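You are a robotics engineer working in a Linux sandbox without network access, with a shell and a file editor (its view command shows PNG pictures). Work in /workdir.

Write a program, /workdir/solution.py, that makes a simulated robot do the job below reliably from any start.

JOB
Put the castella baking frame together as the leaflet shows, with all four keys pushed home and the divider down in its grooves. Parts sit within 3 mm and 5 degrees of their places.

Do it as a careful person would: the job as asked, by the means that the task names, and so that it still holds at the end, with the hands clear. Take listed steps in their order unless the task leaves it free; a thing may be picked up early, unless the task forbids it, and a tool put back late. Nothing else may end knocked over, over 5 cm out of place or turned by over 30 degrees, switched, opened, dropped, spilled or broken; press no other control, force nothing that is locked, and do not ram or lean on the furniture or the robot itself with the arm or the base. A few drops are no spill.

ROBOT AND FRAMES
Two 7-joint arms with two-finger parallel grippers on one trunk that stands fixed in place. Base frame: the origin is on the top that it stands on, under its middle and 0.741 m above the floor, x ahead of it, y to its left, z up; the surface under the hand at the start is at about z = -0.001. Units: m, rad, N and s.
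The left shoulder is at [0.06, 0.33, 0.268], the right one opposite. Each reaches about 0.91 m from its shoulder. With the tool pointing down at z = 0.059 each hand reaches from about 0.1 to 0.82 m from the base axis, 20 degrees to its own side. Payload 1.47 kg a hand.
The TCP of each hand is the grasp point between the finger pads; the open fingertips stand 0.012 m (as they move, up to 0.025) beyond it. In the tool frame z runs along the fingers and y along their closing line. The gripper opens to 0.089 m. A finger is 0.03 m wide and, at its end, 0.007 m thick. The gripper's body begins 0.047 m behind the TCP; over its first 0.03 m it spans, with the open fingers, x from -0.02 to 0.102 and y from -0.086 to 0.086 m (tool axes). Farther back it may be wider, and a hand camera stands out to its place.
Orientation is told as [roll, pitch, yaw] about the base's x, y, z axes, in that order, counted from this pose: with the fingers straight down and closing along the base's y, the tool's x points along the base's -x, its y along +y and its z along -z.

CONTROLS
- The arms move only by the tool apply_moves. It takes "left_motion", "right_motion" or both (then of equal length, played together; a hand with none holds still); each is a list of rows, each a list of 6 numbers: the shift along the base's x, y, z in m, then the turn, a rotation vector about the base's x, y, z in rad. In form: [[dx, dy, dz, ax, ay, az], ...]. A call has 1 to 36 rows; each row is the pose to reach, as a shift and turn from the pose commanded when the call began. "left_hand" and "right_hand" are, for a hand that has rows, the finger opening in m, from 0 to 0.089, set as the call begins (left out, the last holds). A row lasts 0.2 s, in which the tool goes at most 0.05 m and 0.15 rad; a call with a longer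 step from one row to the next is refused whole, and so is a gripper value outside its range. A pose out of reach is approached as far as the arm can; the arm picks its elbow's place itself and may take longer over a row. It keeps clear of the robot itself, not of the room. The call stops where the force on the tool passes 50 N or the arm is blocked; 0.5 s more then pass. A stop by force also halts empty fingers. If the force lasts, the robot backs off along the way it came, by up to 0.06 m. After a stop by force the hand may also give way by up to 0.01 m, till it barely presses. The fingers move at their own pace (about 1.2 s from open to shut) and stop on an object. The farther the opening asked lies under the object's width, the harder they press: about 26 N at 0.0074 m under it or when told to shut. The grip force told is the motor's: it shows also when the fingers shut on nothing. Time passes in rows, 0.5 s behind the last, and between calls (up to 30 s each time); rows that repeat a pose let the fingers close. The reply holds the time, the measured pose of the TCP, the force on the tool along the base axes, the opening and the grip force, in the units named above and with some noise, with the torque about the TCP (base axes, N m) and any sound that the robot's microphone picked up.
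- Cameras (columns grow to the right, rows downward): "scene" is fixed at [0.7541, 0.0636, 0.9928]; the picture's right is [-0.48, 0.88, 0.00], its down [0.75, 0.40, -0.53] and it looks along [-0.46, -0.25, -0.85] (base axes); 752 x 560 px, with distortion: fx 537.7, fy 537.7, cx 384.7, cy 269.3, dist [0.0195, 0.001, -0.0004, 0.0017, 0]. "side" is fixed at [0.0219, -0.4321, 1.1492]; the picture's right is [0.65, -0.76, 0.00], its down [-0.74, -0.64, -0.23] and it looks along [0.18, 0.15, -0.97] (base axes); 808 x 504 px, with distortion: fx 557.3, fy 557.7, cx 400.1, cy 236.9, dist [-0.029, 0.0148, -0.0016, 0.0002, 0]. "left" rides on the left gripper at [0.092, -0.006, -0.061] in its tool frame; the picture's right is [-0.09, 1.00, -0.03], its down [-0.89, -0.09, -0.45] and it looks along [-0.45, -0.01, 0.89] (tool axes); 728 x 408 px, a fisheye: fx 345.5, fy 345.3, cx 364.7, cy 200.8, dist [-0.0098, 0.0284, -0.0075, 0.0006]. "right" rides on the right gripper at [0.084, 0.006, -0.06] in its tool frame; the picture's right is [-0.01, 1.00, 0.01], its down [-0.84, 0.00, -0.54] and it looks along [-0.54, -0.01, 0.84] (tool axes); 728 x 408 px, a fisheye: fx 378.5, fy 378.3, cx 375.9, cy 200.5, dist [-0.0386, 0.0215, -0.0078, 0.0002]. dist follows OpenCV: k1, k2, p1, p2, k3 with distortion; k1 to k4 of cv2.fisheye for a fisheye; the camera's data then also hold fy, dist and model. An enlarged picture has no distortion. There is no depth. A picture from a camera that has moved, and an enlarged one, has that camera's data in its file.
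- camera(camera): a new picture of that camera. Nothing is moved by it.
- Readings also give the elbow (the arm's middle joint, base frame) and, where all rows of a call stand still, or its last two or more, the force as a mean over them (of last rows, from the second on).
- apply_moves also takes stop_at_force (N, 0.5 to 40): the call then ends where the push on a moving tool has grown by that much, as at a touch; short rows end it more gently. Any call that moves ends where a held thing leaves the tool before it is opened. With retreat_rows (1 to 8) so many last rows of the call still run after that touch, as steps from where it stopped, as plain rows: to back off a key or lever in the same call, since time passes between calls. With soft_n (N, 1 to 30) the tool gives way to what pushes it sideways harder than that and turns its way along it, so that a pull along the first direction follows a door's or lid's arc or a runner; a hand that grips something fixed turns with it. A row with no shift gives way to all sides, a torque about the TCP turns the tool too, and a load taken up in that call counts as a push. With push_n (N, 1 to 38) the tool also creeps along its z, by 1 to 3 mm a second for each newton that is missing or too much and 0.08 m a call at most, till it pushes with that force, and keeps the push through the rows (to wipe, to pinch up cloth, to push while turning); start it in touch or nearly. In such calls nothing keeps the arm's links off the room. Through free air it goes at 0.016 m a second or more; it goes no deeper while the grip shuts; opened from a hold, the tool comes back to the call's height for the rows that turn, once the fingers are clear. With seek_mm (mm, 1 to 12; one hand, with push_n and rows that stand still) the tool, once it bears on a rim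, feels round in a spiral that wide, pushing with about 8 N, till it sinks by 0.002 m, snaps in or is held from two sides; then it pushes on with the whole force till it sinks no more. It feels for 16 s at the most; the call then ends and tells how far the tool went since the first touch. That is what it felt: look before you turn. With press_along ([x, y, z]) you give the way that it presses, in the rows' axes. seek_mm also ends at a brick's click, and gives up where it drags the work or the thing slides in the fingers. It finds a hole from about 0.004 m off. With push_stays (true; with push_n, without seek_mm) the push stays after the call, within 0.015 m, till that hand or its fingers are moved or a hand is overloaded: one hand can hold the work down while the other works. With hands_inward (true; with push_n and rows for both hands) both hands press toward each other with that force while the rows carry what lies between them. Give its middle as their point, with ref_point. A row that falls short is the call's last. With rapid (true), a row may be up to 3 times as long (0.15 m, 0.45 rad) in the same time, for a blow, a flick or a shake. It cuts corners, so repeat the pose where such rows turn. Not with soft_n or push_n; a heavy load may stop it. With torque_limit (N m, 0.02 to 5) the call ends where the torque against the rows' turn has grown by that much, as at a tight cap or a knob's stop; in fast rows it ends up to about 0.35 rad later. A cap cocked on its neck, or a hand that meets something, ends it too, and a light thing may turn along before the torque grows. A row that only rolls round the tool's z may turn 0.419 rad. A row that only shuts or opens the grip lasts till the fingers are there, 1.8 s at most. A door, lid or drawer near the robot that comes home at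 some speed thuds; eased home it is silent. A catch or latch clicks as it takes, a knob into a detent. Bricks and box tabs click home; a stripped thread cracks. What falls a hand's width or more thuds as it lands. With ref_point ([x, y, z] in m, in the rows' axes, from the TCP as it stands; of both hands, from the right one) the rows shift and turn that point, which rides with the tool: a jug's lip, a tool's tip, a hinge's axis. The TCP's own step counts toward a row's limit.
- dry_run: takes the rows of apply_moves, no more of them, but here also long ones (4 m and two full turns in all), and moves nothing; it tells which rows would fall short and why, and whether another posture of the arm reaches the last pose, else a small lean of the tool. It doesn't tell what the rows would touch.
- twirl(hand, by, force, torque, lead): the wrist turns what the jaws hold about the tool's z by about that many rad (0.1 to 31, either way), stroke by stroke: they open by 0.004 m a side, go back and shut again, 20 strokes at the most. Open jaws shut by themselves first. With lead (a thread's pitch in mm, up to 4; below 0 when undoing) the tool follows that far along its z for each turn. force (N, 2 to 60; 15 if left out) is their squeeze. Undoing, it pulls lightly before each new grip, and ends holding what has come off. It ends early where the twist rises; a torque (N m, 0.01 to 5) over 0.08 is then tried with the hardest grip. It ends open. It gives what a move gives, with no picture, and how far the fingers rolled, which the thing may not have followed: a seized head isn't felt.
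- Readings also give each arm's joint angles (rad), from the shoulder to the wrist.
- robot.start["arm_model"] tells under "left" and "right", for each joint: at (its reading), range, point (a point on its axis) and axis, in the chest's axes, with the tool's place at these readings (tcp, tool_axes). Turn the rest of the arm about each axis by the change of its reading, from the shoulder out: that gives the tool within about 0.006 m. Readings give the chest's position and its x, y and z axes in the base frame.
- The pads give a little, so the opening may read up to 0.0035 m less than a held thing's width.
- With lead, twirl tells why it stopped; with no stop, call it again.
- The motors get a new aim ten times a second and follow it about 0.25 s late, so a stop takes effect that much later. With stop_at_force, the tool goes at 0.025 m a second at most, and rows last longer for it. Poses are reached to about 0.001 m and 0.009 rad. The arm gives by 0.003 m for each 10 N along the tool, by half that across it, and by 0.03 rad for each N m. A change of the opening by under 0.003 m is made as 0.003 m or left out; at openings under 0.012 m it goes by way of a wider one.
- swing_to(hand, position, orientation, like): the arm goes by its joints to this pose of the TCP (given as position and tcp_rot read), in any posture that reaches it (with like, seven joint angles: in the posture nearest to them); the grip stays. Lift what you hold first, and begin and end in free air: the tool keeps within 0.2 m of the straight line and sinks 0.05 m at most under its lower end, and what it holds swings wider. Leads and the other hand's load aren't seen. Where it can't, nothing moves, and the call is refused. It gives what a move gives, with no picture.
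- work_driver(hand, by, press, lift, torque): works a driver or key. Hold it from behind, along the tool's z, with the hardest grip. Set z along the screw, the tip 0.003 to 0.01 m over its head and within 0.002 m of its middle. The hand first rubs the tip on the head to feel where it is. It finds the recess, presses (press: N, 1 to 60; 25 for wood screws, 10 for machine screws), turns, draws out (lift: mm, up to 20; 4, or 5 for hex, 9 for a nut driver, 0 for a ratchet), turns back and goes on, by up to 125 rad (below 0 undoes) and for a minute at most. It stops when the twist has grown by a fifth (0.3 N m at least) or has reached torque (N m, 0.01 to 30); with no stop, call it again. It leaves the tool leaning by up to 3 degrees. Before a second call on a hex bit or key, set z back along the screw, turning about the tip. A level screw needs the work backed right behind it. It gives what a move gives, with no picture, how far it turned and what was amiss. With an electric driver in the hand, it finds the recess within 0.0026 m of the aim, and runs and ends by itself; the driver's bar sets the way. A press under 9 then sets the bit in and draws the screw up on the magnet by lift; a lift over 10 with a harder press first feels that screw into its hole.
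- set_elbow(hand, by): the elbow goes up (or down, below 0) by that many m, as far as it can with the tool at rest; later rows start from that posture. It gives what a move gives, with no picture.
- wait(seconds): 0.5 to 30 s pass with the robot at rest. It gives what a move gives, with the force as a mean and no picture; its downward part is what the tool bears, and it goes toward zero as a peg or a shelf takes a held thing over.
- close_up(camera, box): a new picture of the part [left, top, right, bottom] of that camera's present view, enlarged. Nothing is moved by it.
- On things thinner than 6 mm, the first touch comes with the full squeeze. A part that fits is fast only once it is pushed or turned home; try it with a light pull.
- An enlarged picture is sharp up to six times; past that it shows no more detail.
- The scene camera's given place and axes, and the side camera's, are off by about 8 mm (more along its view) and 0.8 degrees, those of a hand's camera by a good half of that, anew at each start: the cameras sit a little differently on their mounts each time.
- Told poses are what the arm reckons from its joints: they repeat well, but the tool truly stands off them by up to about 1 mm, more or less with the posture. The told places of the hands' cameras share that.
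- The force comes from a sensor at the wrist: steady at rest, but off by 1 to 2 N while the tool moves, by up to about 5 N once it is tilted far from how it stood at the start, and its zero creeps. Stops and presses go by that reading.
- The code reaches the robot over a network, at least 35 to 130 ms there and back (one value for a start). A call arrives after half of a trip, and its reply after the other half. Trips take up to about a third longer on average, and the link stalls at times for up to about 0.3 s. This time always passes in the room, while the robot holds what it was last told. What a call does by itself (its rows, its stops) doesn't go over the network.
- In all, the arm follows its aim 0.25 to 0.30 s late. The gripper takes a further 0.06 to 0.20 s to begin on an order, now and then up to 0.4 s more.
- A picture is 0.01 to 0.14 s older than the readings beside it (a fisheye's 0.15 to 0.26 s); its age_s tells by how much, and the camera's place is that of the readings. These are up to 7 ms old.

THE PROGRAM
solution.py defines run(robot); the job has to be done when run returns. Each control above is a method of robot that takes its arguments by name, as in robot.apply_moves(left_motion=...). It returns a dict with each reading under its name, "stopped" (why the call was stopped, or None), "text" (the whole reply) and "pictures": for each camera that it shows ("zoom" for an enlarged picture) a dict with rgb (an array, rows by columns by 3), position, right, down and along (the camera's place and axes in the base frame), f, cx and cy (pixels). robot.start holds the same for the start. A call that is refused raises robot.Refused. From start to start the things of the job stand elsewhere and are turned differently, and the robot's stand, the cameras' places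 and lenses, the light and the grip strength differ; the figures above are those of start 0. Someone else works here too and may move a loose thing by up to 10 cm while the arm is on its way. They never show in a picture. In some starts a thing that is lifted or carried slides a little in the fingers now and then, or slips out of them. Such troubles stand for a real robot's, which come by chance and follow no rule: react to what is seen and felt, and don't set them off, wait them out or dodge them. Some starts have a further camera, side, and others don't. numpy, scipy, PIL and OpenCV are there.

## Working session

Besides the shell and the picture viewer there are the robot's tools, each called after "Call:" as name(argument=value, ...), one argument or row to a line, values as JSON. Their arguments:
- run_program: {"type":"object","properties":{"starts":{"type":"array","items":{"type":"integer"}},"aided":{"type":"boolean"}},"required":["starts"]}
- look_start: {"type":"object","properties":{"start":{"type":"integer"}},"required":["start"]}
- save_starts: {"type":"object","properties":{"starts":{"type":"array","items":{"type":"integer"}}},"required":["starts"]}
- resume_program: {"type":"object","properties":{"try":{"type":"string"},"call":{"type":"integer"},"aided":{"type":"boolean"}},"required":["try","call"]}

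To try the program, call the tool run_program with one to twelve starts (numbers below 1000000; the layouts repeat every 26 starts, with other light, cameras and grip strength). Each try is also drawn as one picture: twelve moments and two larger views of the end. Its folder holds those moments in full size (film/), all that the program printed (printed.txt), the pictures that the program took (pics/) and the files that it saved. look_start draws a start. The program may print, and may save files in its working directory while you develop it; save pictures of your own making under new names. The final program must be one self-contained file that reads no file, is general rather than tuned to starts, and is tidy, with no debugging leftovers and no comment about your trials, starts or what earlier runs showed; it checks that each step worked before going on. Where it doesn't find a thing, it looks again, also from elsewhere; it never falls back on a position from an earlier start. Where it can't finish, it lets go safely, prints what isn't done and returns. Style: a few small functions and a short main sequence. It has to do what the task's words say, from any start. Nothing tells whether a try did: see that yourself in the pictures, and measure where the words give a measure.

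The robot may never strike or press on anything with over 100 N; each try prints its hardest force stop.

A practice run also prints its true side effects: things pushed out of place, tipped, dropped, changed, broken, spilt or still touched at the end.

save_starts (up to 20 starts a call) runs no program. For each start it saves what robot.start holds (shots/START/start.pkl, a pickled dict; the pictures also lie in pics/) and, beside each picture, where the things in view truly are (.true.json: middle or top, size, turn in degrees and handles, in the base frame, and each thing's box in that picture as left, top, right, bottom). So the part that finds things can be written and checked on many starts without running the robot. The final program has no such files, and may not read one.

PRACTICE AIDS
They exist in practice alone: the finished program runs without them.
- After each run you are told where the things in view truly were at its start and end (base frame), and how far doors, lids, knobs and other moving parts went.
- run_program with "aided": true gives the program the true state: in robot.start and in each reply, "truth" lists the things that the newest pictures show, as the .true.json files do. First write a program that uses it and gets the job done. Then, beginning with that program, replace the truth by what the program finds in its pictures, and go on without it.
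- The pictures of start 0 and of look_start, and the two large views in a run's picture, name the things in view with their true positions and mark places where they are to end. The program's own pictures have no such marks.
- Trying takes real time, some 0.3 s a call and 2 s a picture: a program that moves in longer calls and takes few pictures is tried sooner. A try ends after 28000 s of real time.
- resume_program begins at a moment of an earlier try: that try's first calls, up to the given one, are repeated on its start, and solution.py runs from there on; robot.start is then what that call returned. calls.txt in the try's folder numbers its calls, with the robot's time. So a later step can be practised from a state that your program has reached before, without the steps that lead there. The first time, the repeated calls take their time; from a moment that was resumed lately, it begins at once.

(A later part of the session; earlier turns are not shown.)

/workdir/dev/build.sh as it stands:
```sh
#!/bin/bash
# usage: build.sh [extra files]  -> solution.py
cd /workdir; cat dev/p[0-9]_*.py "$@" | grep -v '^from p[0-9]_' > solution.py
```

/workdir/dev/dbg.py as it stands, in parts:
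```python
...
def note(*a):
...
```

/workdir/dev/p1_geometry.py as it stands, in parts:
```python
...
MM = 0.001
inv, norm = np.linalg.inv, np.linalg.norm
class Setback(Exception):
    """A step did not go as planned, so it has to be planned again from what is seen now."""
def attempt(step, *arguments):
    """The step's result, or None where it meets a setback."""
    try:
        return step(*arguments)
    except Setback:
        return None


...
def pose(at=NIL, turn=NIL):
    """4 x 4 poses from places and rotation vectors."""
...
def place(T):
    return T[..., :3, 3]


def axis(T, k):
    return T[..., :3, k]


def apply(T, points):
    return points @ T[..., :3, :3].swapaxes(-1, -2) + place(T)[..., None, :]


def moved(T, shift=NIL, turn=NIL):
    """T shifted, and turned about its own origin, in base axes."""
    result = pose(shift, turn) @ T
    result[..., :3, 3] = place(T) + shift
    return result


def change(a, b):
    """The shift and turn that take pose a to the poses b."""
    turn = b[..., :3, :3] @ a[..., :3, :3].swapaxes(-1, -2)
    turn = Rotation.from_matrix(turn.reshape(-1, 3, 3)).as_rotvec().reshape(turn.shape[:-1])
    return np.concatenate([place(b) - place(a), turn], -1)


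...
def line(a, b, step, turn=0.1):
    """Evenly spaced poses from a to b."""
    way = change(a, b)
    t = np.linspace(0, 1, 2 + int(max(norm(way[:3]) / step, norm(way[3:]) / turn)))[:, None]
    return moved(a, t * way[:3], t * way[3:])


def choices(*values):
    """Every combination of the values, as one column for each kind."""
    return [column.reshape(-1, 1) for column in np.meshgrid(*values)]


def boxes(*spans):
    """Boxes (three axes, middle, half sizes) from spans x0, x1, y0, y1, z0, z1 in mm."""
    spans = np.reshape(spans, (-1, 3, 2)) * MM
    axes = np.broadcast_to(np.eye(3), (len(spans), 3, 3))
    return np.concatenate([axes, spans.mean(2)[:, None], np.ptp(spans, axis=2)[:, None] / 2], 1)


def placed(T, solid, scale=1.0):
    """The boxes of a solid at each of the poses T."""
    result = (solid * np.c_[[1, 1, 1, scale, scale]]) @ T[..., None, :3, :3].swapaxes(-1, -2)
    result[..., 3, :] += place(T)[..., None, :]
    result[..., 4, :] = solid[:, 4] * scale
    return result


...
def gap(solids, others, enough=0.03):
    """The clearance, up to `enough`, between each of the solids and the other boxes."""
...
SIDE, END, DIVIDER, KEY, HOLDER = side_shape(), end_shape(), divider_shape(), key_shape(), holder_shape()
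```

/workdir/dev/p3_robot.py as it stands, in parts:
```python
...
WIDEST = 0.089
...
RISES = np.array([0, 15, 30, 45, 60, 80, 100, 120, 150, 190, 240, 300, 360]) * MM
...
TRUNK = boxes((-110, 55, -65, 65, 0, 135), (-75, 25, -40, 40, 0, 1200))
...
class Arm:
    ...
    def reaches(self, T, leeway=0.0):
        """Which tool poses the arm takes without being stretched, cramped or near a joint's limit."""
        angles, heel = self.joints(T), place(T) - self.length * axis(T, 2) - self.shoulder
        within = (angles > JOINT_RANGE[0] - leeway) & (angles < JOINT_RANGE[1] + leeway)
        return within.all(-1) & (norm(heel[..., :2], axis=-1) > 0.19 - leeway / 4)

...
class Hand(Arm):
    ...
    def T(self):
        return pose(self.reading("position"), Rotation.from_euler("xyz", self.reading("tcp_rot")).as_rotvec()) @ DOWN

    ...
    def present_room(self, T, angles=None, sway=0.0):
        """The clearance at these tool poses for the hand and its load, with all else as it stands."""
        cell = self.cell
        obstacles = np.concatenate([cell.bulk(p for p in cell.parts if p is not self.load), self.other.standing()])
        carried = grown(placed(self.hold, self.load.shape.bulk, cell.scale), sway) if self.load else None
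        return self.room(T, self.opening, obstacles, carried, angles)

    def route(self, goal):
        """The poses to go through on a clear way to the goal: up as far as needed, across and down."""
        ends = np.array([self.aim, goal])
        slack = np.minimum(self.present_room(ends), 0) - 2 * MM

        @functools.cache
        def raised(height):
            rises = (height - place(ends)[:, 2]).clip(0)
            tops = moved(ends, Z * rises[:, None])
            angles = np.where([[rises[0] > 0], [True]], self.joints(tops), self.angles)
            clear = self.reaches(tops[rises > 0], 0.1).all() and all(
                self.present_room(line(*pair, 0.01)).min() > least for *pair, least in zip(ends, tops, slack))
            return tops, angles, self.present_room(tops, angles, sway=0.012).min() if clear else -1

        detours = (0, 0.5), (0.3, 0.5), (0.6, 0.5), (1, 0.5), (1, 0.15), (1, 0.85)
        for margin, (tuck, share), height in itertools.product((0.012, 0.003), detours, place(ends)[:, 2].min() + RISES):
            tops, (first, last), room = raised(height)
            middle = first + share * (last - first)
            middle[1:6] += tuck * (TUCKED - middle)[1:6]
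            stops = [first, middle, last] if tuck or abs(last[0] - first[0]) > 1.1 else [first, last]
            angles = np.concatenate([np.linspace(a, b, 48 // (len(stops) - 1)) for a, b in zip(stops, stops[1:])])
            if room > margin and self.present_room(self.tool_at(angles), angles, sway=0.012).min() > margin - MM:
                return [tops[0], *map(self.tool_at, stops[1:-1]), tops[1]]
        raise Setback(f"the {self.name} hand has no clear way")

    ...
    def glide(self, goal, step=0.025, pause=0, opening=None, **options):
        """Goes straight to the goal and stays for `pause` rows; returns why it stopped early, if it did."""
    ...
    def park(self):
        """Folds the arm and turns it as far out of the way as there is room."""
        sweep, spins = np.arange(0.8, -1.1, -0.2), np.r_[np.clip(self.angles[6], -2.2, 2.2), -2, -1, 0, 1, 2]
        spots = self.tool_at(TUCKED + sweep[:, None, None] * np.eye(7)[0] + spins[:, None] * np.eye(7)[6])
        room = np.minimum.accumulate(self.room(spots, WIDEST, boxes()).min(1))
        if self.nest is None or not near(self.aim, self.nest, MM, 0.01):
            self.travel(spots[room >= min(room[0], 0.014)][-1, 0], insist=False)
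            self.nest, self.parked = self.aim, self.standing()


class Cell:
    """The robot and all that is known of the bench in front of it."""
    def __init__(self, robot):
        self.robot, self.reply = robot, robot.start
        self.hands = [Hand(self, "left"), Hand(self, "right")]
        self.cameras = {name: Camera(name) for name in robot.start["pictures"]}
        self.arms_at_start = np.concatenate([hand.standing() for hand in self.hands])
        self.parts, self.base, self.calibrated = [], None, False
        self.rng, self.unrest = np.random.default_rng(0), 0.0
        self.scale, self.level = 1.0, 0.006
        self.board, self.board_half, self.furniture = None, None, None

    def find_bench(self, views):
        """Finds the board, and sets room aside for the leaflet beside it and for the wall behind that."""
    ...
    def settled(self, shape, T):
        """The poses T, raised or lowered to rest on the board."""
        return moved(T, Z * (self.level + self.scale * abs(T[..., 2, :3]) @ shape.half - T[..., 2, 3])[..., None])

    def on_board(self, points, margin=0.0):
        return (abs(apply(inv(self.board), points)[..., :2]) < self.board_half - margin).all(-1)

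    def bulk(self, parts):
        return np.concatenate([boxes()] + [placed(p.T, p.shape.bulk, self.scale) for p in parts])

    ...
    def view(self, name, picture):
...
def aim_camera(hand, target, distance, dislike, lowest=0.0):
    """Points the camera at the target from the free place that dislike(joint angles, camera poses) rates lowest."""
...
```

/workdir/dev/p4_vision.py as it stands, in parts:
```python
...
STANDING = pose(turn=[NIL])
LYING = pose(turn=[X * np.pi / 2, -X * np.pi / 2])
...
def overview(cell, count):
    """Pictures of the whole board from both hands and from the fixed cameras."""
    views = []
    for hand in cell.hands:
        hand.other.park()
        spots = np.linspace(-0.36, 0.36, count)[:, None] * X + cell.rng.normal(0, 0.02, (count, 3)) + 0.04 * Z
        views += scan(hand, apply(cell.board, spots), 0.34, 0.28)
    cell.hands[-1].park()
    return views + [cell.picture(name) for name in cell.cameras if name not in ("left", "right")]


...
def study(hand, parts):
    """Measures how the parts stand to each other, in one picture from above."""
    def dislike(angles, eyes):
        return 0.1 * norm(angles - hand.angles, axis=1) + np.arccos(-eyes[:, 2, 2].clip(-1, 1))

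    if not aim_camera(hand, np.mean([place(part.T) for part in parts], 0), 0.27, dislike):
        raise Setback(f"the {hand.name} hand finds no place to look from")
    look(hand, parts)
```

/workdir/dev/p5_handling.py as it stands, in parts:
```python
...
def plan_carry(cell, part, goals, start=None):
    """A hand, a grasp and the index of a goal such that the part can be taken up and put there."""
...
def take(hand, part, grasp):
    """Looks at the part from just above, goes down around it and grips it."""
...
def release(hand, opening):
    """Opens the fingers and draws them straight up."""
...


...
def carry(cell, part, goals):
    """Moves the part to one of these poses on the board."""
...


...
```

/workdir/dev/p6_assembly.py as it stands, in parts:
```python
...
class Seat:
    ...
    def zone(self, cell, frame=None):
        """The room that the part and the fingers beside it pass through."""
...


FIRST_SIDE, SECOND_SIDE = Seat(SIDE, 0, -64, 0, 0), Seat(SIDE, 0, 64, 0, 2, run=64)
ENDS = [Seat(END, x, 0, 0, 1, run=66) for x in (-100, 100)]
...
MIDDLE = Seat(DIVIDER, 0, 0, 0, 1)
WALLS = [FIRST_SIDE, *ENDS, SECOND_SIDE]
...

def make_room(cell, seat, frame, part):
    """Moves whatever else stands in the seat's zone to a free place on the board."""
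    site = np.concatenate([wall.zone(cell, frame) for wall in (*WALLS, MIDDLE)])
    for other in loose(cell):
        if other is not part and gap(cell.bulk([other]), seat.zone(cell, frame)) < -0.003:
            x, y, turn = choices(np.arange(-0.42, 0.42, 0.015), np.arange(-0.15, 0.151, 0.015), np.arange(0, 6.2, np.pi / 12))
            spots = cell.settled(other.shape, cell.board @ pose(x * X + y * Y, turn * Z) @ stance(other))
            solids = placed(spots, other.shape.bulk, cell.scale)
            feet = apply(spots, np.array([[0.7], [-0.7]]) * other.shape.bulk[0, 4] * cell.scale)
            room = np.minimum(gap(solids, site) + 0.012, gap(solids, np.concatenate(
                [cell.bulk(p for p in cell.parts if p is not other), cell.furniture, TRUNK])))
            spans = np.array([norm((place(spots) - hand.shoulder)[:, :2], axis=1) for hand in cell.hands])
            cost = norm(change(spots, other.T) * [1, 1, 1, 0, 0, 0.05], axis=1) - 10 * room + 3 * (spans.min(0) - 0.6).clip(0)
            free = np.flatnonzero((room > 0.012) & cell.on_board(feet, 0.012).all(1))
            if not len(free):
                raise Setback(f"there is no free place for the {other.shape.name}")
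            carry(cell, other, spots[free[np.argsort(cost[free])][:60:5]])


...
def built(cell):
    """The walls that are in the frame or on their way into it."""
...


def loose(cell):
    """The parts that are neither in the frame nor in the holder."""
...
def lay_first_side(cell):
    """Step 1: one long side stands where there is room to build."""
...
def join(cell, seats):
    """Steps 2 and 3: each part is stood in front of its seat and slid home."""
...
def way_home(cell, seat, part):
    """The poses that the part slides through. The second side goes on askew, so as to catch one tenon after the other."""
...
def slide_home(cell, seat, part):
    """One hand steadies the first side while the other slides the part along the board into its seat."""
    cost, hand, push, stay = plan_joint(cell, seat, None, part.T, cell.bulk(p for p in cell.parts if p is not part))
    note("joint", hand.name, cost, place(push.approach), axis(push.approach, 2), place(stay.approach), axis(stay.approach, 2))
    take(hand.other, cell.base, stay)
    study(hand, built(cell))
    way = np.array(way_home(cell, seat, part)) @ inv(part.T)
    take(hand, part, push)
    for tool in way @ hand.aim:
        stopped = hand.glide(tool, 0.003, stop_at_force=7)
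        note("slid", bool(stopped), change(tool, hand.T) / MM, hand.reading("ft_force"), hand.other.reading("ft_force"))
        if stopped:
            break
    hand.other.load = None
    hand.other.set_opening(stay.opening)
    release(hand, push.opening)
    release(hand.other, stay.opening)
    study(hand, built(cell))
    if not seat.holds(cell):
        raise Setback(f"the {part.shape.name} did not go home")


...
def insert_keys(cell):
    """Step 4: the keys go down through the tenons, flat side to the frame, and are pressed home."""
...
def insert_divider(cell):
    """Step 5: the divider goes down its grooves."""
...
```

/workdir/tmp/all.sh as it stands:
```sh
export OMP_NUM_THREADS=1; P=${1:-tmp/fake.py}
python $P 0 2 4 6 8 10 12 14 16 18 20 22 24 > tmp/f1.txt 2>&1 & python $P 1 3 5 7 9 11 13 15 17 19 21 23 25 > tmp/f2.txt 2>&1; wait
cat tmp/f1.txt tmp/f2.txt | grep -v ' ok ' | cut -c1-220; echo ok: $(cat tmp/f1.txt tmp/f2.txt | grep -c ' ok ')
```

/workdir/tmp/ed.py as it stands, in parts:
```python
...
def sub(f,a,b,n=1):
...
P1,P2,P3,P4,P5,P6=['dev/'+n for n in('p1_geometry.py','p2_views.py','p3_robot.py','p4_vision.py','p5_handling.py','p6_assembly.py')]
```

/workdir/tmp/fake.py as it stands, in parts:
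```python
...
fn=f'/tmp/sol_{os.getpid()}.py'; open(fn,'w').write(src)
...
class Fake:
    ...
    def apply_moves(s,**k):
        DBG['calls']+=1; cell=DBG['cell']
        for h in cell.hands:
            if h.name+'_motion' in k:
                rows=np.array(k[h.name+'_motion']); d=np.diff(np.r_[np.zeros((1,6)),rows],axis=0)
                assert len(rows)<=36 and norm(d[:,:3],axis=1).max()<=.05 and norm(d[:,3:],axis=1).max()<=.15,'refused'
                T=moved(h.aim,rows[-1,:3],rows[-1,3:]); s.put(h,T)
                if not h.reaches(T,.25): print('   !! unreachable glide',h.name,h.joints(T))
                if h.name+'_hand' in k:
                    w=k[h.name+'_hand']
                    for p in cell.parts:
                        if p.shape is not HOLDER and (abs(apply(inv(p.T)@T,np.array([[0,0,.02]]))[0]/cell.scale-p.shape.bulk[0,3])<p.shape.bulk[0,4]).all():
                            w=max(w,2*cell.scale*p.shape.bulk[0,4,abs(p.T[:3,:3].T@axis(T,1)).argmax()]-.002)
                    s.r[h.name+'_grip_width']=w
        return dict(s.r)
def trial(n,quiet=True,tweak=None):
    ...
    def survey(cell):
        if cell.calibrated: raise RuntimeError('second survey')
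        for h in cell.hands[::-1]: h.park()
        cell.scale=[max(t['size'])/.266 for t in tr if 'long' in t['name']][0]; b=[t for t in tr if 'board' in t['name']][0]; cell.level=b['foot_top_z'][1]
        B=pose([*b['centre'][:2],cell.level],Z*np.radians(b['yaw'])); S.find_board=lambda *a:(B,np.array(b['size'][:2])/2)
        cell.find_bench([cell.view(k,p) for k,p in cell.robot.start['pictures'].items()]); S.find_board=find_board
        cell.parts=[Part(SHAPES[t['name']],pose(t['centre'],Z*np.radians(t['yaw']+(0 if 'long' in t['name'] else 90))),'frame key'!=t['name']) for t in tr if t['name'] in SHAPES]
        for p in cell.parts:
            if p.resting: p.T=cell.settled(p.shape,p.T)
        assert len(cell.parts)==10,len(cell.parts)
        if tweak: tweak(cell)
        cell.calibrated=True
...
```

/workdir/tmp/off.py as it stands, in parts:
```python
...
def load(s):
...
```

View /workdir/tmp/lay.png

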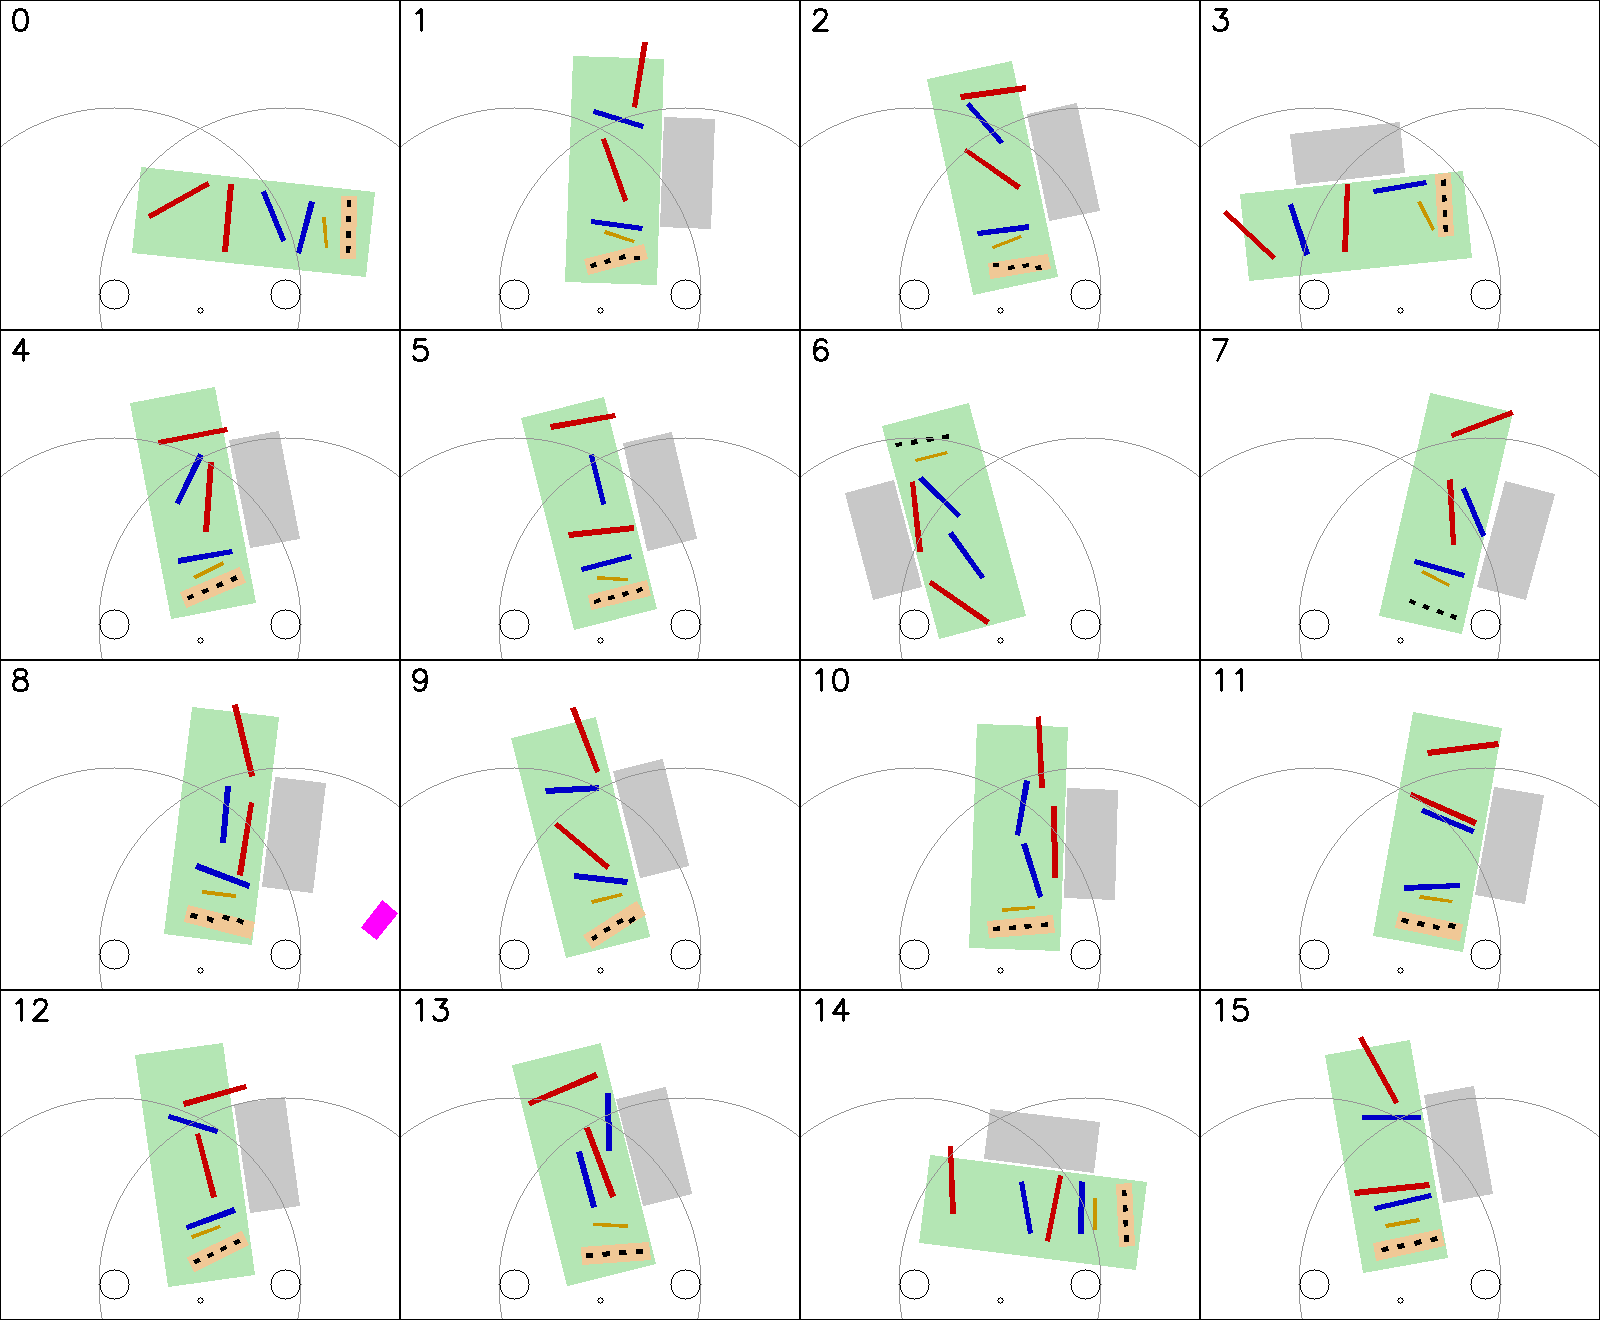

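View /workdir/tmp/lay2.png

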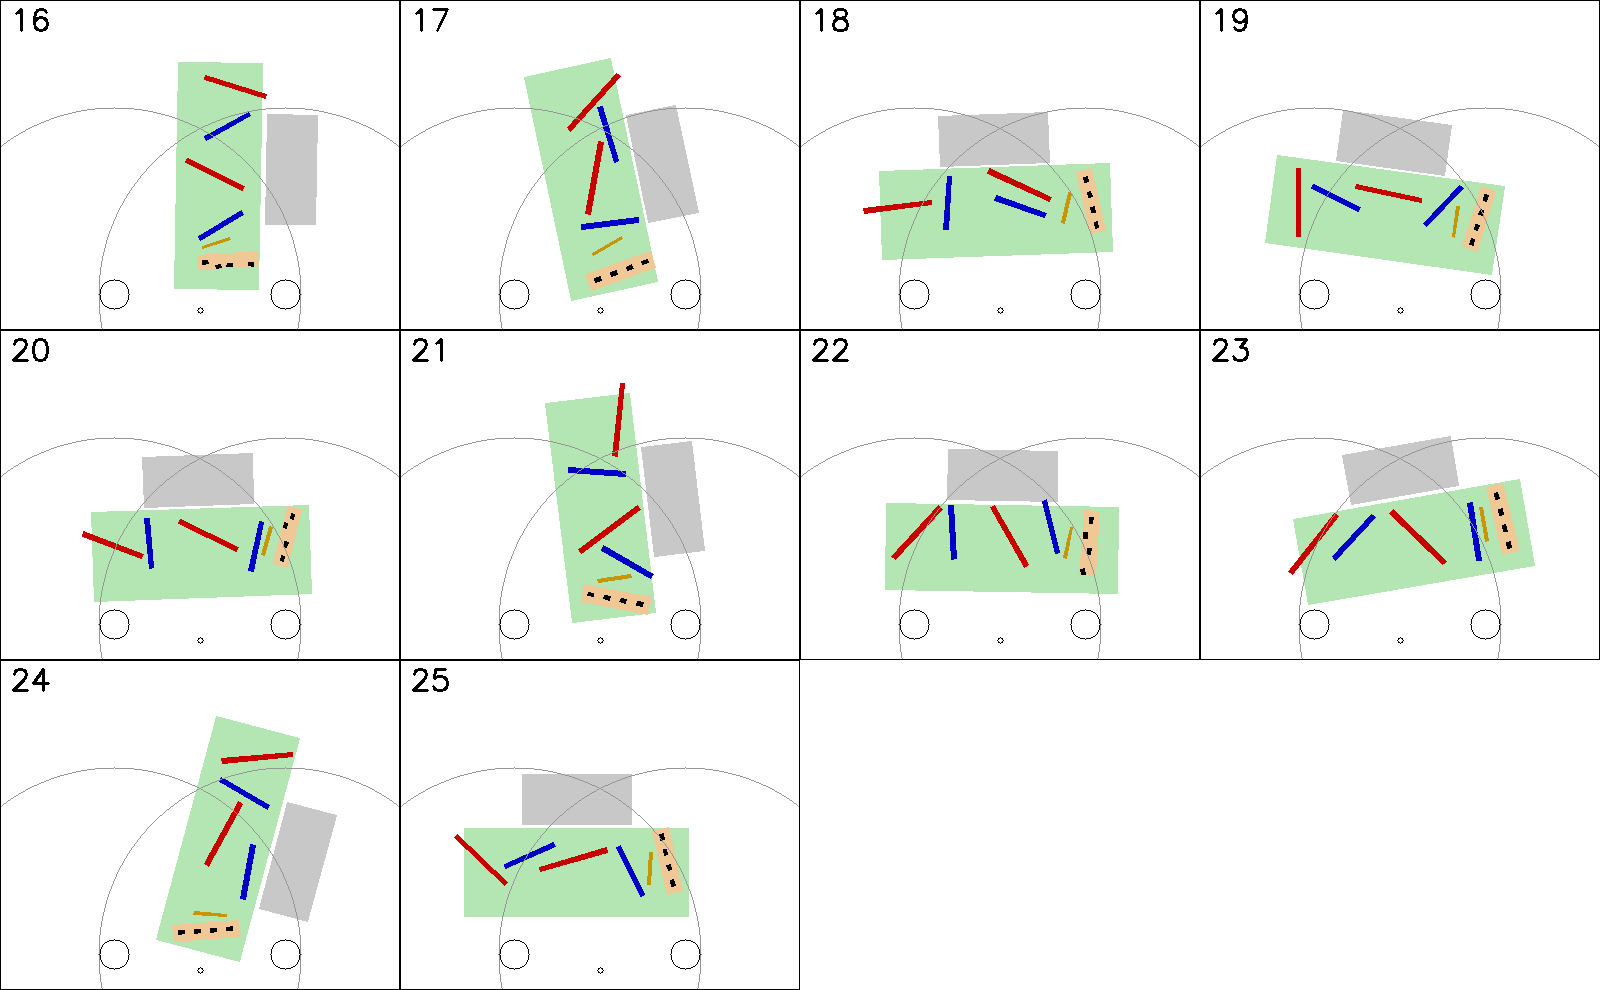

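```bash
cd /workdir && cat > /tmp/e3.py <<'EOF'
import sys; sys.path[:0]=['tmp']
from ed import *
sub(P3,'''        @functools.cache
        def raised(height):
            rises = (height - place(ends)[:, 2]).clip(0)''','''        headroom = RISES[np.cumprod(self.reaches(moved(ends[:, None], Z * RISES[1:, None]), 0.15), 1).sum(1)]

        @functools.cache
        def raised(height):
            rises = (height - place(ends)[:, 2]).clip(0, headroom)''')
sub(P3,'''0) - 2 * MM

        headroom''','''0) - 2 * MM
        headroom''')
sub(P3,'''            clear = self.reaches(tops[rises > 0], 0.1).all() and all(
                self.present_room(line(*pair, 0.01)).min() > least for *pair, least in zip(ends, tops, slack))''','''            clear = all(self.present_room(line(*pair, 0.01)).min() > least for *pair, least in zip(ends, tops, slack))''')
sub(P3,'''        room = np.minimum.accumulate(self.room(spots, WIDEST, boxes()).min(1))
''','''        room = self.room(spots, WIDEST, boxes()).min(1).clip(max=0.014)
        farthest = room.argmax() + np.cumprod(room[room.argmax():] == room.max()).sum() - 1
''')
sub(P3,'spots[room >= min(room[0], 0.014)][-1, 0]','spots[farthest, 0]')
sub(P4,'''    if not aim_camera(hand, np.mean(''','''    hand.other.park()
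    if not aim_camera(hand, np.mean(''')
sub(P6,'''    take(hand.other, cell.base, stay)
    study(hand, built(cell))
    way = np.array(way_home(cell, seat, part)) @ inv(part.T)
''','''    study(hand, built(cell))
    way = np.array(way_home(cell, seat, part)) @ inv(part.T)
    take(hand.other, cell.base, stay)
''')
sub(P3,'self.parts, self.base, self.calibrated = [], None, False','self.parts, self.base, self.site, self.calibrated = [], None, boxes(), False')
fn(P5,'lift','''
def free_spots(cell, part, close_to):
    """Poses in which the part could be left on the board, clear of the frame's site, the best first."""
    x, y, turn = choices(np.arange(-0.42, 0.42, 0.015), np.arange(-0.15, 0.151, 0.015), np.arange(0, 6.2, np.pi / 12))
    stance = LYING[0] if part.shape is KEY else STANDING[0]
    spots = cell.settled(part.shape, cell.board @ pose(x * X + y * Y, turn * Z) @ stance)
    spots = spots[cell.on_board(apply(spots, np.c_[[0.7, -0.7]] * part.shape.bulk[0, 4] * cell.scale), 0.012).all(1)]
    solids = placed(spots, part.shape.bulk, cell.scale)
    others = np.concatenate([cell.bulk(p for p in cell.parts if p is not part), cell.furniture, TRUNK])
    room = np.minimum(gap(solids, cell.site) + 0.012, gap(solids, others))
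    span = np.min([norm((place(spots) - hand.shoulder)[:, :2], axis=1) for hand in cell.hands], 0)
    cost = norm(change(spots, close_to) * [1, 1, 1, 0, 0, 0.05], axis=1) - 10 * room + 3 * (abs(span - 0.44) - 0.16).clip(0)
    return spots[room > 0.012][np.argsort(cost[room > 0.012])]


def stop_over(cell, part, goals):
    """Moves the part to a place from which a new grasp can take it to one of the goals."""
    for spot in free_spots(cell, part, goals[0])[:400:10]:
        if attempt(plan_carry, cell, part, spot[None]) and attempt(plan_carry, cell, part, goals, spot):
            return carry(cell, part, spot[None])


def lift(cell, part, goals):
    """Takes the part up in a grip that suits one of the goals; returns the hand, the grasp and that goal."""
    plan = attempt(plan_carry, cell, part, goals)
    if not plan:
        stop_over(cell, part, goals)
    hand, grasp, goal = plan or plan_carry(cell, part, goals)
    note("lift", part.shape.name, hand.name, grasp.cost, grasp.opening, place(grasp.approach), axis(grasp.approach, 2))
    hand.other.park()
    take(hand, part, grasp)
    part.resting = False
    return hand, grasp, goals[goal]
''')
fn(P6,'make_room','''
def make_room(cell, seat, frame, part):
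    """Moves whatever else stands in the seat's zone to a free place on the board."""
    cell.site = np.concatenate([wall.zone(cell, frame) for wall in (*WALLS, MIDDLE)])
    for other in loose(cell):
        if other is not part and gap(cell.bulk([other]), seat.zone(cell, frame)) < -0.003:
            spots = free_spots(cell, other, other.T)
            if not len(spots):
                raise Setback(f"there is no free place for the {other.shape.name}")
            carry(cell, other, spots[:60:5])
''')
fn(P6,'stance','')
fn(P6,'run','''
def let_go(hand):
    """Lowers what the hand holds till it touches, opens the fingers and draws them up."""
    cell = hand.cell
    if hand.load and not hand.load.resting:
        hand.glide(cell.settled(hand.load.shape, hand.load.T) @ inv(hand.hold), 0.004, stop_at_force=3)
    if hand.load or hand.present_room(hand.T[None])[0] < 0.003:
        release(hand, hand.opening + 0.008)


def run(robot):
    cell = Cell(robot)
    cell.find_bench([cell.view(name, picture) for name, picture in robot.start["pictures"].items()])
    for _ in range(3):
        try:
            survey(cell)
            lay_first_side(cell)
            join(cell, ENDS)
            join(cell, [SECOND_SIDE])
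            insert_keys(cell)
            insert_divider(cell)
            break
        except Setback as setback:
            note("SETBACK")
            print(f"Setback: {setback}.")
            cell.unrest += 0.1
            for hand in cell.hands:
                attempt(let_go, hand)
    for hand in cell.hands:
        hand.park()
''')
sub('tmp/fake.py',"np.array([[0,0,.02]]))[0]/cell.scale-p.shape.bulk[0,3])<p.shape.bulk[0,4])","np.array([[0,0,.02]]))[0]/cell.scale-p.shape.bulk[0,3])<p.shape.bulk[0,4]+.002)")
sub('tmp/fake.py',"if cell.calibrated: raise RuntimeError('second survey')","if cell.calibrated: return")
EOF
python /tmp/e3.py; bash tmp/all.sh; dev/build.sh dev/dbg.py
```

```text
Setback: the left hand has no clear way.
Setback: the left hand has no clear way.
Setback: the left hand has no clear way.
6 SETBACK the left hand has no clear way | park > travel > route calls 8 {} cpu 1
Setback: the left hand has no clear way.
Setback: the left hand has no clear way.
Setback: the left hand has no clear way.
Setback: the right hand has no clear way.
Setback: the right hand has no clear way.
Setback: the left hand has no clear way.
14 SETBACK the left hand has no clear way | park > travel > route calls 147 {'carry': 4, 'look': 20} cpu 9
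Setback: neither hand can take the long side to its place.
Setback: neither hand can take the long side to its place.
Setback: neither hand can take the long side to its place.
Setback: the right hand has no clear way.
Setback: the right hand has no clear way.
Setback: the right hand has no clear way.
Setback: the right hand has no clear way.
Setback: the left hand has no clear way.
Setback: the left hand has no clear way.
9 SETBACK the left hand has no clear way | park > travel > route calls 130 {'carry': 4, 'look': 18} cpu 7
Setback: the left hand has no clear way.
Setback: the left hand has no clear way.
Setback: the left hand has no clear way.
Setback: the right hand has no clear way.
Setback: the right hand has no clear way.
Setback: the right hand has no clear way.
Setback: the right hand has no clear way.
Setback: the right hand has no clear way.
Setback: the left hand has no clear way.
23 SETBACK the left hand has no clear way | park > travel > route calls 103 {'carry': 3, 'look': 14} cpu 5
ok: 22
```

Call:
run_program(
  starts=[0,5],
  aided=true,
)

```text
start 0: the program ran to its end; ended at 547 s after 315 calls; force stops 0; side effects: none; picture: runs/015_start0/film.png
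truly, at the start (base frame, m): long frame side middle [0.353, -0.108, 0.045], turned -5.0 degrees; short frame end middle [0.318, -0.405, 0.045], turned 75.0 degrees; long frame side middle [0.423, 0.081, 0.045], turned -61.0 degrees; loaf divider middle [0.298, -0.482, 0.045], turned 95.0 degrees; frame key middle [0.233, -0.57, 0.059], turned -91.0 degrees; frame key middle [0.291, -0.571, 0.059], turned -91.0 degrees; short frame end middle [0.361, -0.283, 0.045], turned 112.0 degrees; frame key middle [0.35, -0.572, 0.059], turned -91.0 degrees; frame key middle [0.409, -0.573, 0.059], turned -91.0 degrees; key holder middle [0.317, -0.571, 0.034], turned -91.0 degrees; green prep board middle [0.338, -0.206, 0.005], turned -96.0 degrees
truly, at the end (base frame, m): long frame side middle [0.396, 0.089, 0.045], turned 175.0 degrees; short frame end middle [0.292, 0.035, 0.045], turned 174.0 degrees; long frame side middle [0.382, -0.037, 0.045], turned -5.0 degrees; loaf divider middle [0.298, -0.482, 0.045], turned 95.0 degrees; frame key middle [0.283, -0.048, 0.061], turned 174.0 degrees; frame key middle [0.291, -0.571, 0.059], turned -91.0 degrees; short frame end middle [0.486, 0.017, 0.045], turned -6.0 degrees; frame key middle [0.35, -0.572, 0.059], turned -91.0 degrees; frame key middle [0.44, 0.163, 0.017], turned 127.0 degrees; key holder middle [0.317, -0.571, 0.034], turned -91.0 degrees
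Setback: a short end slipped out of the right hand.
Setback: a key is not where it was.
Setback: the fingers did not close on the key.
calls 315 pictures 72 real 807 cpu 56

start 5: the program ran to its end; ended at 644 s after 403 calls; force stops 1, the hardest at 54 N; side effects: none; picture: runs/015_start5/film.png
truly, at the start (base frame, m): long frame side middle [0.417, -0.005, 0.034], turned -84.0 degrees; short frame end middle [0.297, -0.026, 0.034], turned 15.0 degrees; long frame side middle [0.841, 0.066, 0.034], turned 100.0 degrees; loaf divider middle [0.236, -0.048, 0.034], turned 177.0 degrees; frame key middle [0.192, -0.153, 0.048], turned 17.0 degrees; frame key middle [0.178, -0.098, 0.048], turned 14.0 degrees; short frame end middle [0.618, 0.01, 0.034], turned 104.0 degrees; frame key middle [0.164, -0.043, 0.048], turned 14.0 degrees; frame key middle [0.15, 0.011, 0.048], turned 14.0 degrees; green prep board middle [0.487, 0.042, -0.004], turned -166.0 degrees; leaflet middle [0.572, -0.23, 0.123], turned -167.0 degrees; key holder middle [0.172, -0.074, 0.024], turned 14.0 degrees
truly, at the end (base frame, m): long frame side middle [0.333, -0.011, 0.034], turned -79.0 degrees; short frame end middle [0.376, 0.09, 0.034], turned 99.0 degrees; long frame side middle [0.454, 0.008, 0.034], turned 101.0 degrees; loaf divider middle [0.236, -0.048, 0.034], turned 177.0 degrees; frame key middle [0.273, -0.08, 0.008], turned -36.0 degrees; frame key middle [0.234, 0.027, 0.008], turned -124.0 degrees; short frame end middle [0.412, -0.093, 0.034], turned -81.0 degrees; frame key middle [0.491, -0.081, 0.05], turned -81.0 degrees; frame key middle [0.15, 0.011, 0.048], turned 14.0 degrees; open biscuit bag middle [0.361, -0.682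, 0.167], turned -75.0 degrees; leaflet middle [0.572, -0.23, 0.123], turned -167.0 degrees; bag sealer power button middle [0.639, -0.625, 0.13], slid to -0.0 (shut 0.0, open 0.004)
truly, parts that move: bag sealer power button slides from 0 (shut) to 4 (open) mm: -0 at the start, -0 to -0 on the way, -0 at the end
Setback: the key met something above its place.
Setback: the key has been moved.
Setback: a short end is not where it was.
calls 403 pictures 94 real 988 cpu 67
```

```bash
cd /workdir; grep -v 'relocate\|found\|site\| look ' runs/015_start0/notes.txt | awk -F'[# ]' '$2>215 || !/moved/' | sed 's/the force on the tool changed.*//' | cut -c1-170 | tail -75
```

```text
#125 slid False [-0.15  0.17  0.    0.   -0.    0.51] [ 0.3  0.1 -0.2] [-0.5  0.2  0.2]
#126 slid False [-0.27  0.05 -0.2   0.   -0.    2.51] [ 0.6  0.4 -0.1] [-0.6  0.2  0. ]
#127 slid False [-0.19  0.56 -0.1   0.   -0.    2.51] [0.5 2.5 0.7] [-1.1 -1.5  0.1]
#136 lift short end left 1.64 0.0355 [0.   0.   0.03] [ 0.  0. -1.]
#142 grip short end 0.0177 0.0175 [-0.1 -0.1 -0.1]
#150 joint left 7.13 [0.03 0.   0.03] [-0.3   0.   -0.96] [0.02 0.   0.03] [ 0.  0. -1.]
#161 grip long side 0.0177 0.0175 [0.  0.2 0.3]
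#168 grip short end 0.0177 0.0175 [0.2 0.2 0.4]
#169 slid False [-0.51  0.16  0.47 -0.17 -0.9  -1.81] [ 0.6 -0.2  0.3] [ 0.1 -0.3  0.9]
#170 slid False [-0.45  0.34  0.28  1.82 -1.08 -1.81] [0.6 0.1 0.3] [-0.3 -0.2  0.2]
#171 slid False [-0.08  0.77  0.15  1.99  0.82 -1.41] [1.  1.1 0.3] [-0.5 -1.1  0.2]
#180 lift long side left 1.62 0.0355 [0.   0.   0.03] [ 0.  0. -1.]
#186 grip long side 0.0177 0.0175 [ 0.1  0.  -0.1]
#194 joint left 5.64 [-0.05  0.    0.03] [ 0.  0. -1.] [-0.01  0.    0.03] [ 0.3   0.   -0.96]
#196 tips [ 0.76 -0.82] [48.34 47.74]
#203 grip long side 0.0177 0.0175 [-0.5 -0.5  0.8]
#211 grip long side 0.0177 0.0175 [-0.4  0.5  1.2]
#212 slid False [-0.38 -0.48 -0.65 -0.16 -3.   -4.16] [-0.1  0.2  0.9] [-0.6 -0.6  0.7]
#213 slid False [ 0.65 -0.61 -0.55 -2.03 -0.95 -1.88] [ 0.   0.6 -0.3] [-0.4 -0.6  0.6]
#214 slid False [ 0.42 -0.16 -0.44 -2.03 -0.95 -1.88] [-0.5  0.5  0.4] [-0.3 -0.4  0.5]
#215 slid False [-0.25 -0.38 -0.44 -0.18 -1.99 -1.15] [-0.2 -0.2  0.2] [-0.5 -0.7  0.6]
#216 slid False [ 0.65 -0.63 -0.44  1.7  -3.18 -1.93] [0.  0.3 0.5] [-0.3 -0.6  0.5]
#217 slid False [-0.18  1.29 -0.84  3.69 -3.37 -2.92] [0.9 3.4 0.4] [-0.9 -2.3  1.2]
#226      long side moved [-1.2 -2.7  1.4 -0.   0.  -3.5] sup 0.94/140 err [-1.3 -0.6  0.7  0.2  0. ]
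#226      long side moved [-0.6 -2.9 -0.  -0.   0.   0.5] sup 0.96/146 err [-1.  -0.1  0.1  0.4  0. ]
#226      short end moved [-1.2 -4.4 -0.  -0.  -0.  -8.2] sup 0.92/146 err [-1.4 -0.4 -0.   0.3  0. ]
#226      short end moved [-1.3 -4.5 -0.  -0.   0.  -3.2] sup 0.91/123 err [-1.3 -0.6 -0.   0.2  0. ]
#226 lift key right 1.33 0.0306 [0.   0.   0.05] [ 0.  0. -1.]
#231      key moved [ -2.1   0.8   3.5 -15.4   1.7  10.4] sup 0.98/69 err [ -2.5   0.9   3.  179.8   0. ]
#234 grip key 0.0136 0.0126 [-0.3  0.   0.6]
#236      key moved [   1.8    0.    -2.6   39.8    6.2 3141.3] sup 0.95/82 err [ 0.9  0.4  0.2 -0.4  0. ]
#241      long side moved [ 0.6 -0.6  0.  -0.   0.  -1.5] sup 0.96/169 err [-0.4 -0.7  0.1  0.3  0. ]
#241      short end moved [ 1.1 -0.9  0.  -0.  -0.  -5.4] sup 0.92/74 err [-0.3 -1.3 -0.   0.   0. ]
#241      key moved [  0.    0.   -0.1 -13.5   0.3  -2.7] sup 0.92/82 err [-0.3 -0.8  0.1  0.3  1. ]
#241      short end moved [ 0.6 -0.3 -0.  -0.   0.   0.9] sup 1.00/41 err [-0.6 -0.9 -0.   0.2  0. ]
#244      long side moved [ 0.4  0.1 -0.   0.   0.  -0.1] sup 0.88/159 err [ 0.  -0.7  0.1  0.3  0. ]
#244      short end moved [ 0.6 -0.1 -0.   0.   0.   0.7] sup 0.92/53 err [ 0.4 -1.4 -0.   0.   0. ]
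#244      key moved [  0.6   1.2   1.  -25.4   5.   -3. ] sup 0.93/65 err [ 1.  -0.   1.3  0.1  0. ]
#244      short end moved [ 0.4  0.1 -0.  -0.   0.  -1.2] sup 1.00/52 err [-0.2 -0.8 -0.   0.2  0. ]
#244 aim [-0.88 -2.6  -1.45 26.99 -1.73  3.6 ]
#246 lowered None [ 0.61 -2.33 32.24 -2.91  1.44 -3.57] [-0.1  0.   0.4]
#247 lowered None [ 0.01 -0.33  0.74 -2.91  1.44 -3.57] [-0.1  0.1  0.2]
#250      long side moved [-0.1 -0.4 -0.   0.  -0.   3.8] sup 0.95/158 err [-0.1 -1.1  0.1 -0.5  0. ]
#250      short end moved [-0.  -0.1 -0.   0.   0.   0.9] sup 0.88/58 err [ 0.4 -1.5 -0.   0.1  0. ]
#250      key moved [ 0.5  3.4  2.4 39.1  3.4 -3.4] sup 0.94/54 err [ 0.9  3.8  4.3 -0.1  0. ]
#250      short end moved [-0.1 -0.8 -0.  -0.   0.   4. ] sup 0.98/51 err [-0.4 -0.6 -0.   0.4  0. ]
#253 press [ 1.71  1.33 -4.69] [-1.9 -2.4 12.7] 
#254 press [ 2.61  2.13 -5.19] [-3.  -4.9 22.6] 
#255 press [ 3.81  3.53 -5.19] [-4.6 -7.  33.9] 
#257      long side moved [ 0.3 -0.7  0.  -0.   0.   2. ] sup 1.00/152 err [ 0.2 -0.8  0.1 -0.4  0. ]
#257      short end moved [ 0.8  0.2 -0.  -0.  -0.  -6.1] sup 0.88/54 err [ 0.1 -1.3 -0.  -0.2  0. ]
#257 key [  0.34   4.77   3.14  36.13   5.06 -12.78]
#257 lift key right 1.34 0.0306 [0.   0.   0.05] [ 0.  0. -1.]
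#261      key moved [ -2.2   0.8   1.6   7.7  13.  -12.9] sup 0.94/69 err [ -2.    0.5   2.3 180.4   0. ]
#264 grip key 0.0136 0.0126 [ 0.  -0.1  0.4]
#266      key moved [   2.    -0.1   -2.4   35.5   25.9 3141. ] sup 0.88/84 err [ 0.   0.6  0.2 -0.5  0. ]
#271      long side moved [ 1.7  0.1 -0.  -0.   0.   6.6] sup 0.96/170 err [-0.6 -0.5  0.7 -0.4  0. ]
#271      key moved [-0.6 -1.1 -1.4 20.2 -4.9 -1. ] sup 0.91/74 err [-0.2 -0.1  0.4 -0.4  1. ]
#271      short end moved [ -0.6   0.4  -0.   -0.    0.  -16.2] sup 0.89/72 err [-0.9 -0.2 -0.  -0.5  0. ]
#274      long side moved [-0.2 -0.1  0.  -0.  -0.  -1.5] sup 1.00/158 err [-0.8 -0.5  0.7 -0.5  0. ]
#274      key moved [ -0.2  -1.9   0.7 -31.6   4.   -2.8] sup 0.86/63 err [-0.8 -2.4  1.8 -0.5  0. ]
#274      short end moved [-0. -0.  0.  0.  0. -2.] sup 0.95/51 err [-1.  -0.3 -0.  -0.7  0. ]
#274 aim [-0.93  0.05 -0.12 33.86 -1.53  3.34]
#276 STOP apply_moves stopped in row 9 (right hand): 
#276 lowered stopped in row 9 (right hand): 
#279      long side moved [ 0.5  0.2 -0.  -0.  -0.   1.2] sup 1.00/165 err [-0.3 -0.3  0.7 -0.4  0. ]
#279      key moved [  1.1   0.9  -0.4  -8.9 -31.1  12.1] sup 0.49/78 err [-12.8 -67.4  84.9 225.1  90. ]
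#279      short end moved [ 0.2  0.4 -0.   0.  -0.   2.7] sup 0.95/70 err [-0.7  0.1 -0.  -0.5  0. ]
#279 SETBACK
Setback: a key is not where it was.
#304 lift key left 1.82 0.0388 [0.   0.02 0.02] [ 0. -1.  0.]
#308      key moved [  0.3  -0.4   2.6 -38.1 -19.5  -2.9] sup 0.93/85 err [ -0.1  -0.7   2.4 -45.2  90. ]
#311 grip key 0 0.0208 [0.2 0.1 0. ]
#311 SETBACK
Setback: the fingers did not close on the key.
```

```bash
cd /workdir && grep -v 'relocate [ls]\|found\|site\|long side moved\|short end moved' runs/015_start5/notes.txt | sed 's/the force on the tool changed.*//' | cut -c1-170 | tail -78
```

```text
#296 SETBACK
Setback: the key met something above its place.
#297 STOP apply_moves stopped in row 2 (left hand): 
#320     relocate key holder [0.9 0.9 0.6]
#320     relocate divider [0.78 0.78 0.31]
#320     relocate key [0.4  0.4  0.3  0.79]
#320     relocate key [0.43 0.42 0.57 0.37]
#320     relocate key [0.11 0.12 0.26 0.18]
#320     relocate key [0.83 0.83 0.84 0.6 ]
#320 lift key left 2.02 0.0301 [0.   0.   0.05] [ 0.  0. -1.]
#324     relocate key [0.97 0.97 0.67 0.8 ]
#324 look left pic 72 view [ 0.    0.   -0.01 -0.    0.   -0.  ]
#324      key moved [ -0.4   2.8   1.1  78.4 -32.9  39.3] sup 0.98/69 err [ -0.3   0.9   1.2 181.5   0. ]
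#327 grip key 0.0132 0.0121 [0.2 0.  0. ]
#329     relocate key [0.8  0.91 0.81 0.91]
#329 look left pic 73 view [ 0.    0.   -0.01  0.01  0.    0.  ]
#329      key moved [  -1.7   -0.8    2.   -86.3    3.3 3138.4] sup 0.91/69 err [-2.8  0.2  3.3  0.2  1. ]
#333     relocate key [0.76 0.69 0.77]
#333 look left pic 74 view [ 0.    0.    0.29 -0.04  0.    0.  ]
#333      key moved [ 0.9  0.3 -1.6 -3.   5.8  0.2] sup 0.77/69 err [-1.6  0.4  1.7  0.2  1. ]
#336     relocate key [0.75 0.65 0.7  0.88]
#336 look left pic 75 view [ 0.    0.    0.25 -0.04 -0.   -0.01]
#336      key moved [ -4.1  -0.9   1.6 -16.7  59.9 -29.3] sup 0.87/59 err [-5.4 -0.5  2.7 -1.5  1. ]
#336 aim [  1.25  -0.03  -1.44  17.03 -61.61  26.09]
#338 lowered None [-1.72  0.01 30.97 -0.66  0.77  1.88] [ 0.3 -0.1  0. ]
#339 STOP apply_moves stopped in row 9 (left hand): 
#339 lowered stopped in row 9 (left hand): 
#342     relocate key [0.83 0.69 0.96 0.82]
#342 look left pic 76 view [ 0.    0.    0.19 -0.03 -0.01 -0.  ]
#342      key moved [-16.2  -3.9  -1.    4.2 -42.4 -21.9] sup 0.98/50 err [-21.6  -5.4   1.8  -0.1   4. ]
#345 press [ 0.61 -1.53 -2.08] [-2.9  0.7 12.2] 
#346 press [ 1.21 -2.53 -2.48] [-6.   2.7 22.8] 
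#347 press [ 3.31 -4.83 -2.88] [-8.1  4.8 36.1] 
#349     relocate key [0.32 0.24 0.78 0.67]
#349 look left pic 77 view [ 0.    0.    0.13 -0.05 -0.02 -0.  ]
#349      key moved [  -0.6    4.7   -3.    18.3  -47.  -194.2] sup 0.69/66 err [-23.2  -0.8  -1.1  -9.3   4. ]
#349 key [ -25.01    0.61    6.98   16.65  -88.96 -179.85]
#349 lift key left 1.3 0.0301 [0.   0.   0.04] [ 0.  0. -1.]
#352     relocate key [0.37 0.36 0.9  0.59]
#352 look left pic 78 view [ 0.  0. -0.  0.  0. -0.]
#352      key moved [   21.6     0.5     4.7    77.6     5.7 -2970.6] sup 0.92/58 err [ -1.6  -0.3   3.6 180.5   4. ]
#352 SETBACK
Setback: the key has been moved.
#374     relocate key holder [0.94 0.94 0.65]
#374     relocate divider [0.88 0.88 0.44]
#374     relocate key [0.83 0.86 0.83 0.34]
#374     relocate key [0.91 0.91 0.91 0.65]
#374     relocate key [0.4  0.35 0.82 0.48]
#374     relocate key [0.76 0.57 0.77 0.57]
#374 lift key left 1.89 0.0301 [0.   0.   0.05] [ 0.  0. -1.]
#378     relocate key [0.87 0.87 0.87 0.86]
#378 look left pic 89 view [ 0.    0.   -0.03  0.   -0.   -0.  ]
#378      key moved [  3.3   0.7   3.1   9.3 -33.6   7.3] sup 0.88/44 err [  3.5   0.8   3.2 179.9   4. ]
#381 grip key 0.0132 0.0121 [0.2 0.1 0.2]
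#383     relocate key [0.79 0.9  0.66]
#383 look left pic 90 view [ 0.    0.    0.02 -0.01 -0.    0.  ]
#383      key moved [  -2.2   -0.4   -3.2 -335.1  -35.3 3122.1] sup 0.91/76 err [ 2.1  0.9  0.7 -0.2  3. ]
#386     relocate key [0.82 0.81 0.82]
#386 look left pic 91 view [ 0.    0.    0.13 -0.03  0.02  0.  ]
#386      key moved [-1.5 -0.3  0.6 -9.2 56.  -1.7] sup 0.82/76 err [-0.1  0.4  0.8 -0.   3. ]
#389     relocate key [0.92 0.77 0.76]
#389 look left pic 92 view [ 0.    0.   -0.17  0.01  0.04  0.  ]
#389      key moved [  1.4   0.3  -0.6  13.1 -68.4  -1.7] sup 0.89/66 err [ 1.7  0.5 -0.5 -0.   0. ]
#389 aim [  2.92   0.17   0.95 -11.6   69.18  -2.41]
#391 STOP apply_moves stopped in row 8 (left hand): 
#391 lowered stopped in row 8 (left hand): 
#394     relocate key [0.18 0.17 0.6  0.43]
#394 look left pic 93 view [ 0.    0.    0.1  -0.02  0.03 -0.  ]
#394      key moved [   -3.5   -21.7    -9.5     7.1   140.4 -2881.1] sup 0.58/85 err [47.3 23.2 71.1 74.5 90. ]
#397 press [ -0.55   0.53 -39.4 ] [0.3 0.1 0.5] 
#398 press [  0.05   0.03 -93.2 ] [ 0.4 -0.4  0.2] 
#399 STOP apply_moves stopped in row 6 (left hand): the force on the tool passed its limit at 54 N (the readings are from after the stop); the commanded pose is now the m
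#399 press [   0.75   -0.57 -117.4 ] [-0.2  0.1  2.2] 
#401     relocate key [0.26 0.17 0.62 0.46]
#401 look left pic 94 view [ 0.    0.    0.36 -0.04  0.02 -0.  ]
#401      key moved [-14.1 -11.9 -11.4 108.7 163.5  11.8] sup 0.61/73 err [43.2 11.3 59.7 61.2 90. ]
#401 SETBACK
Setback: a short end is not where it was.
```

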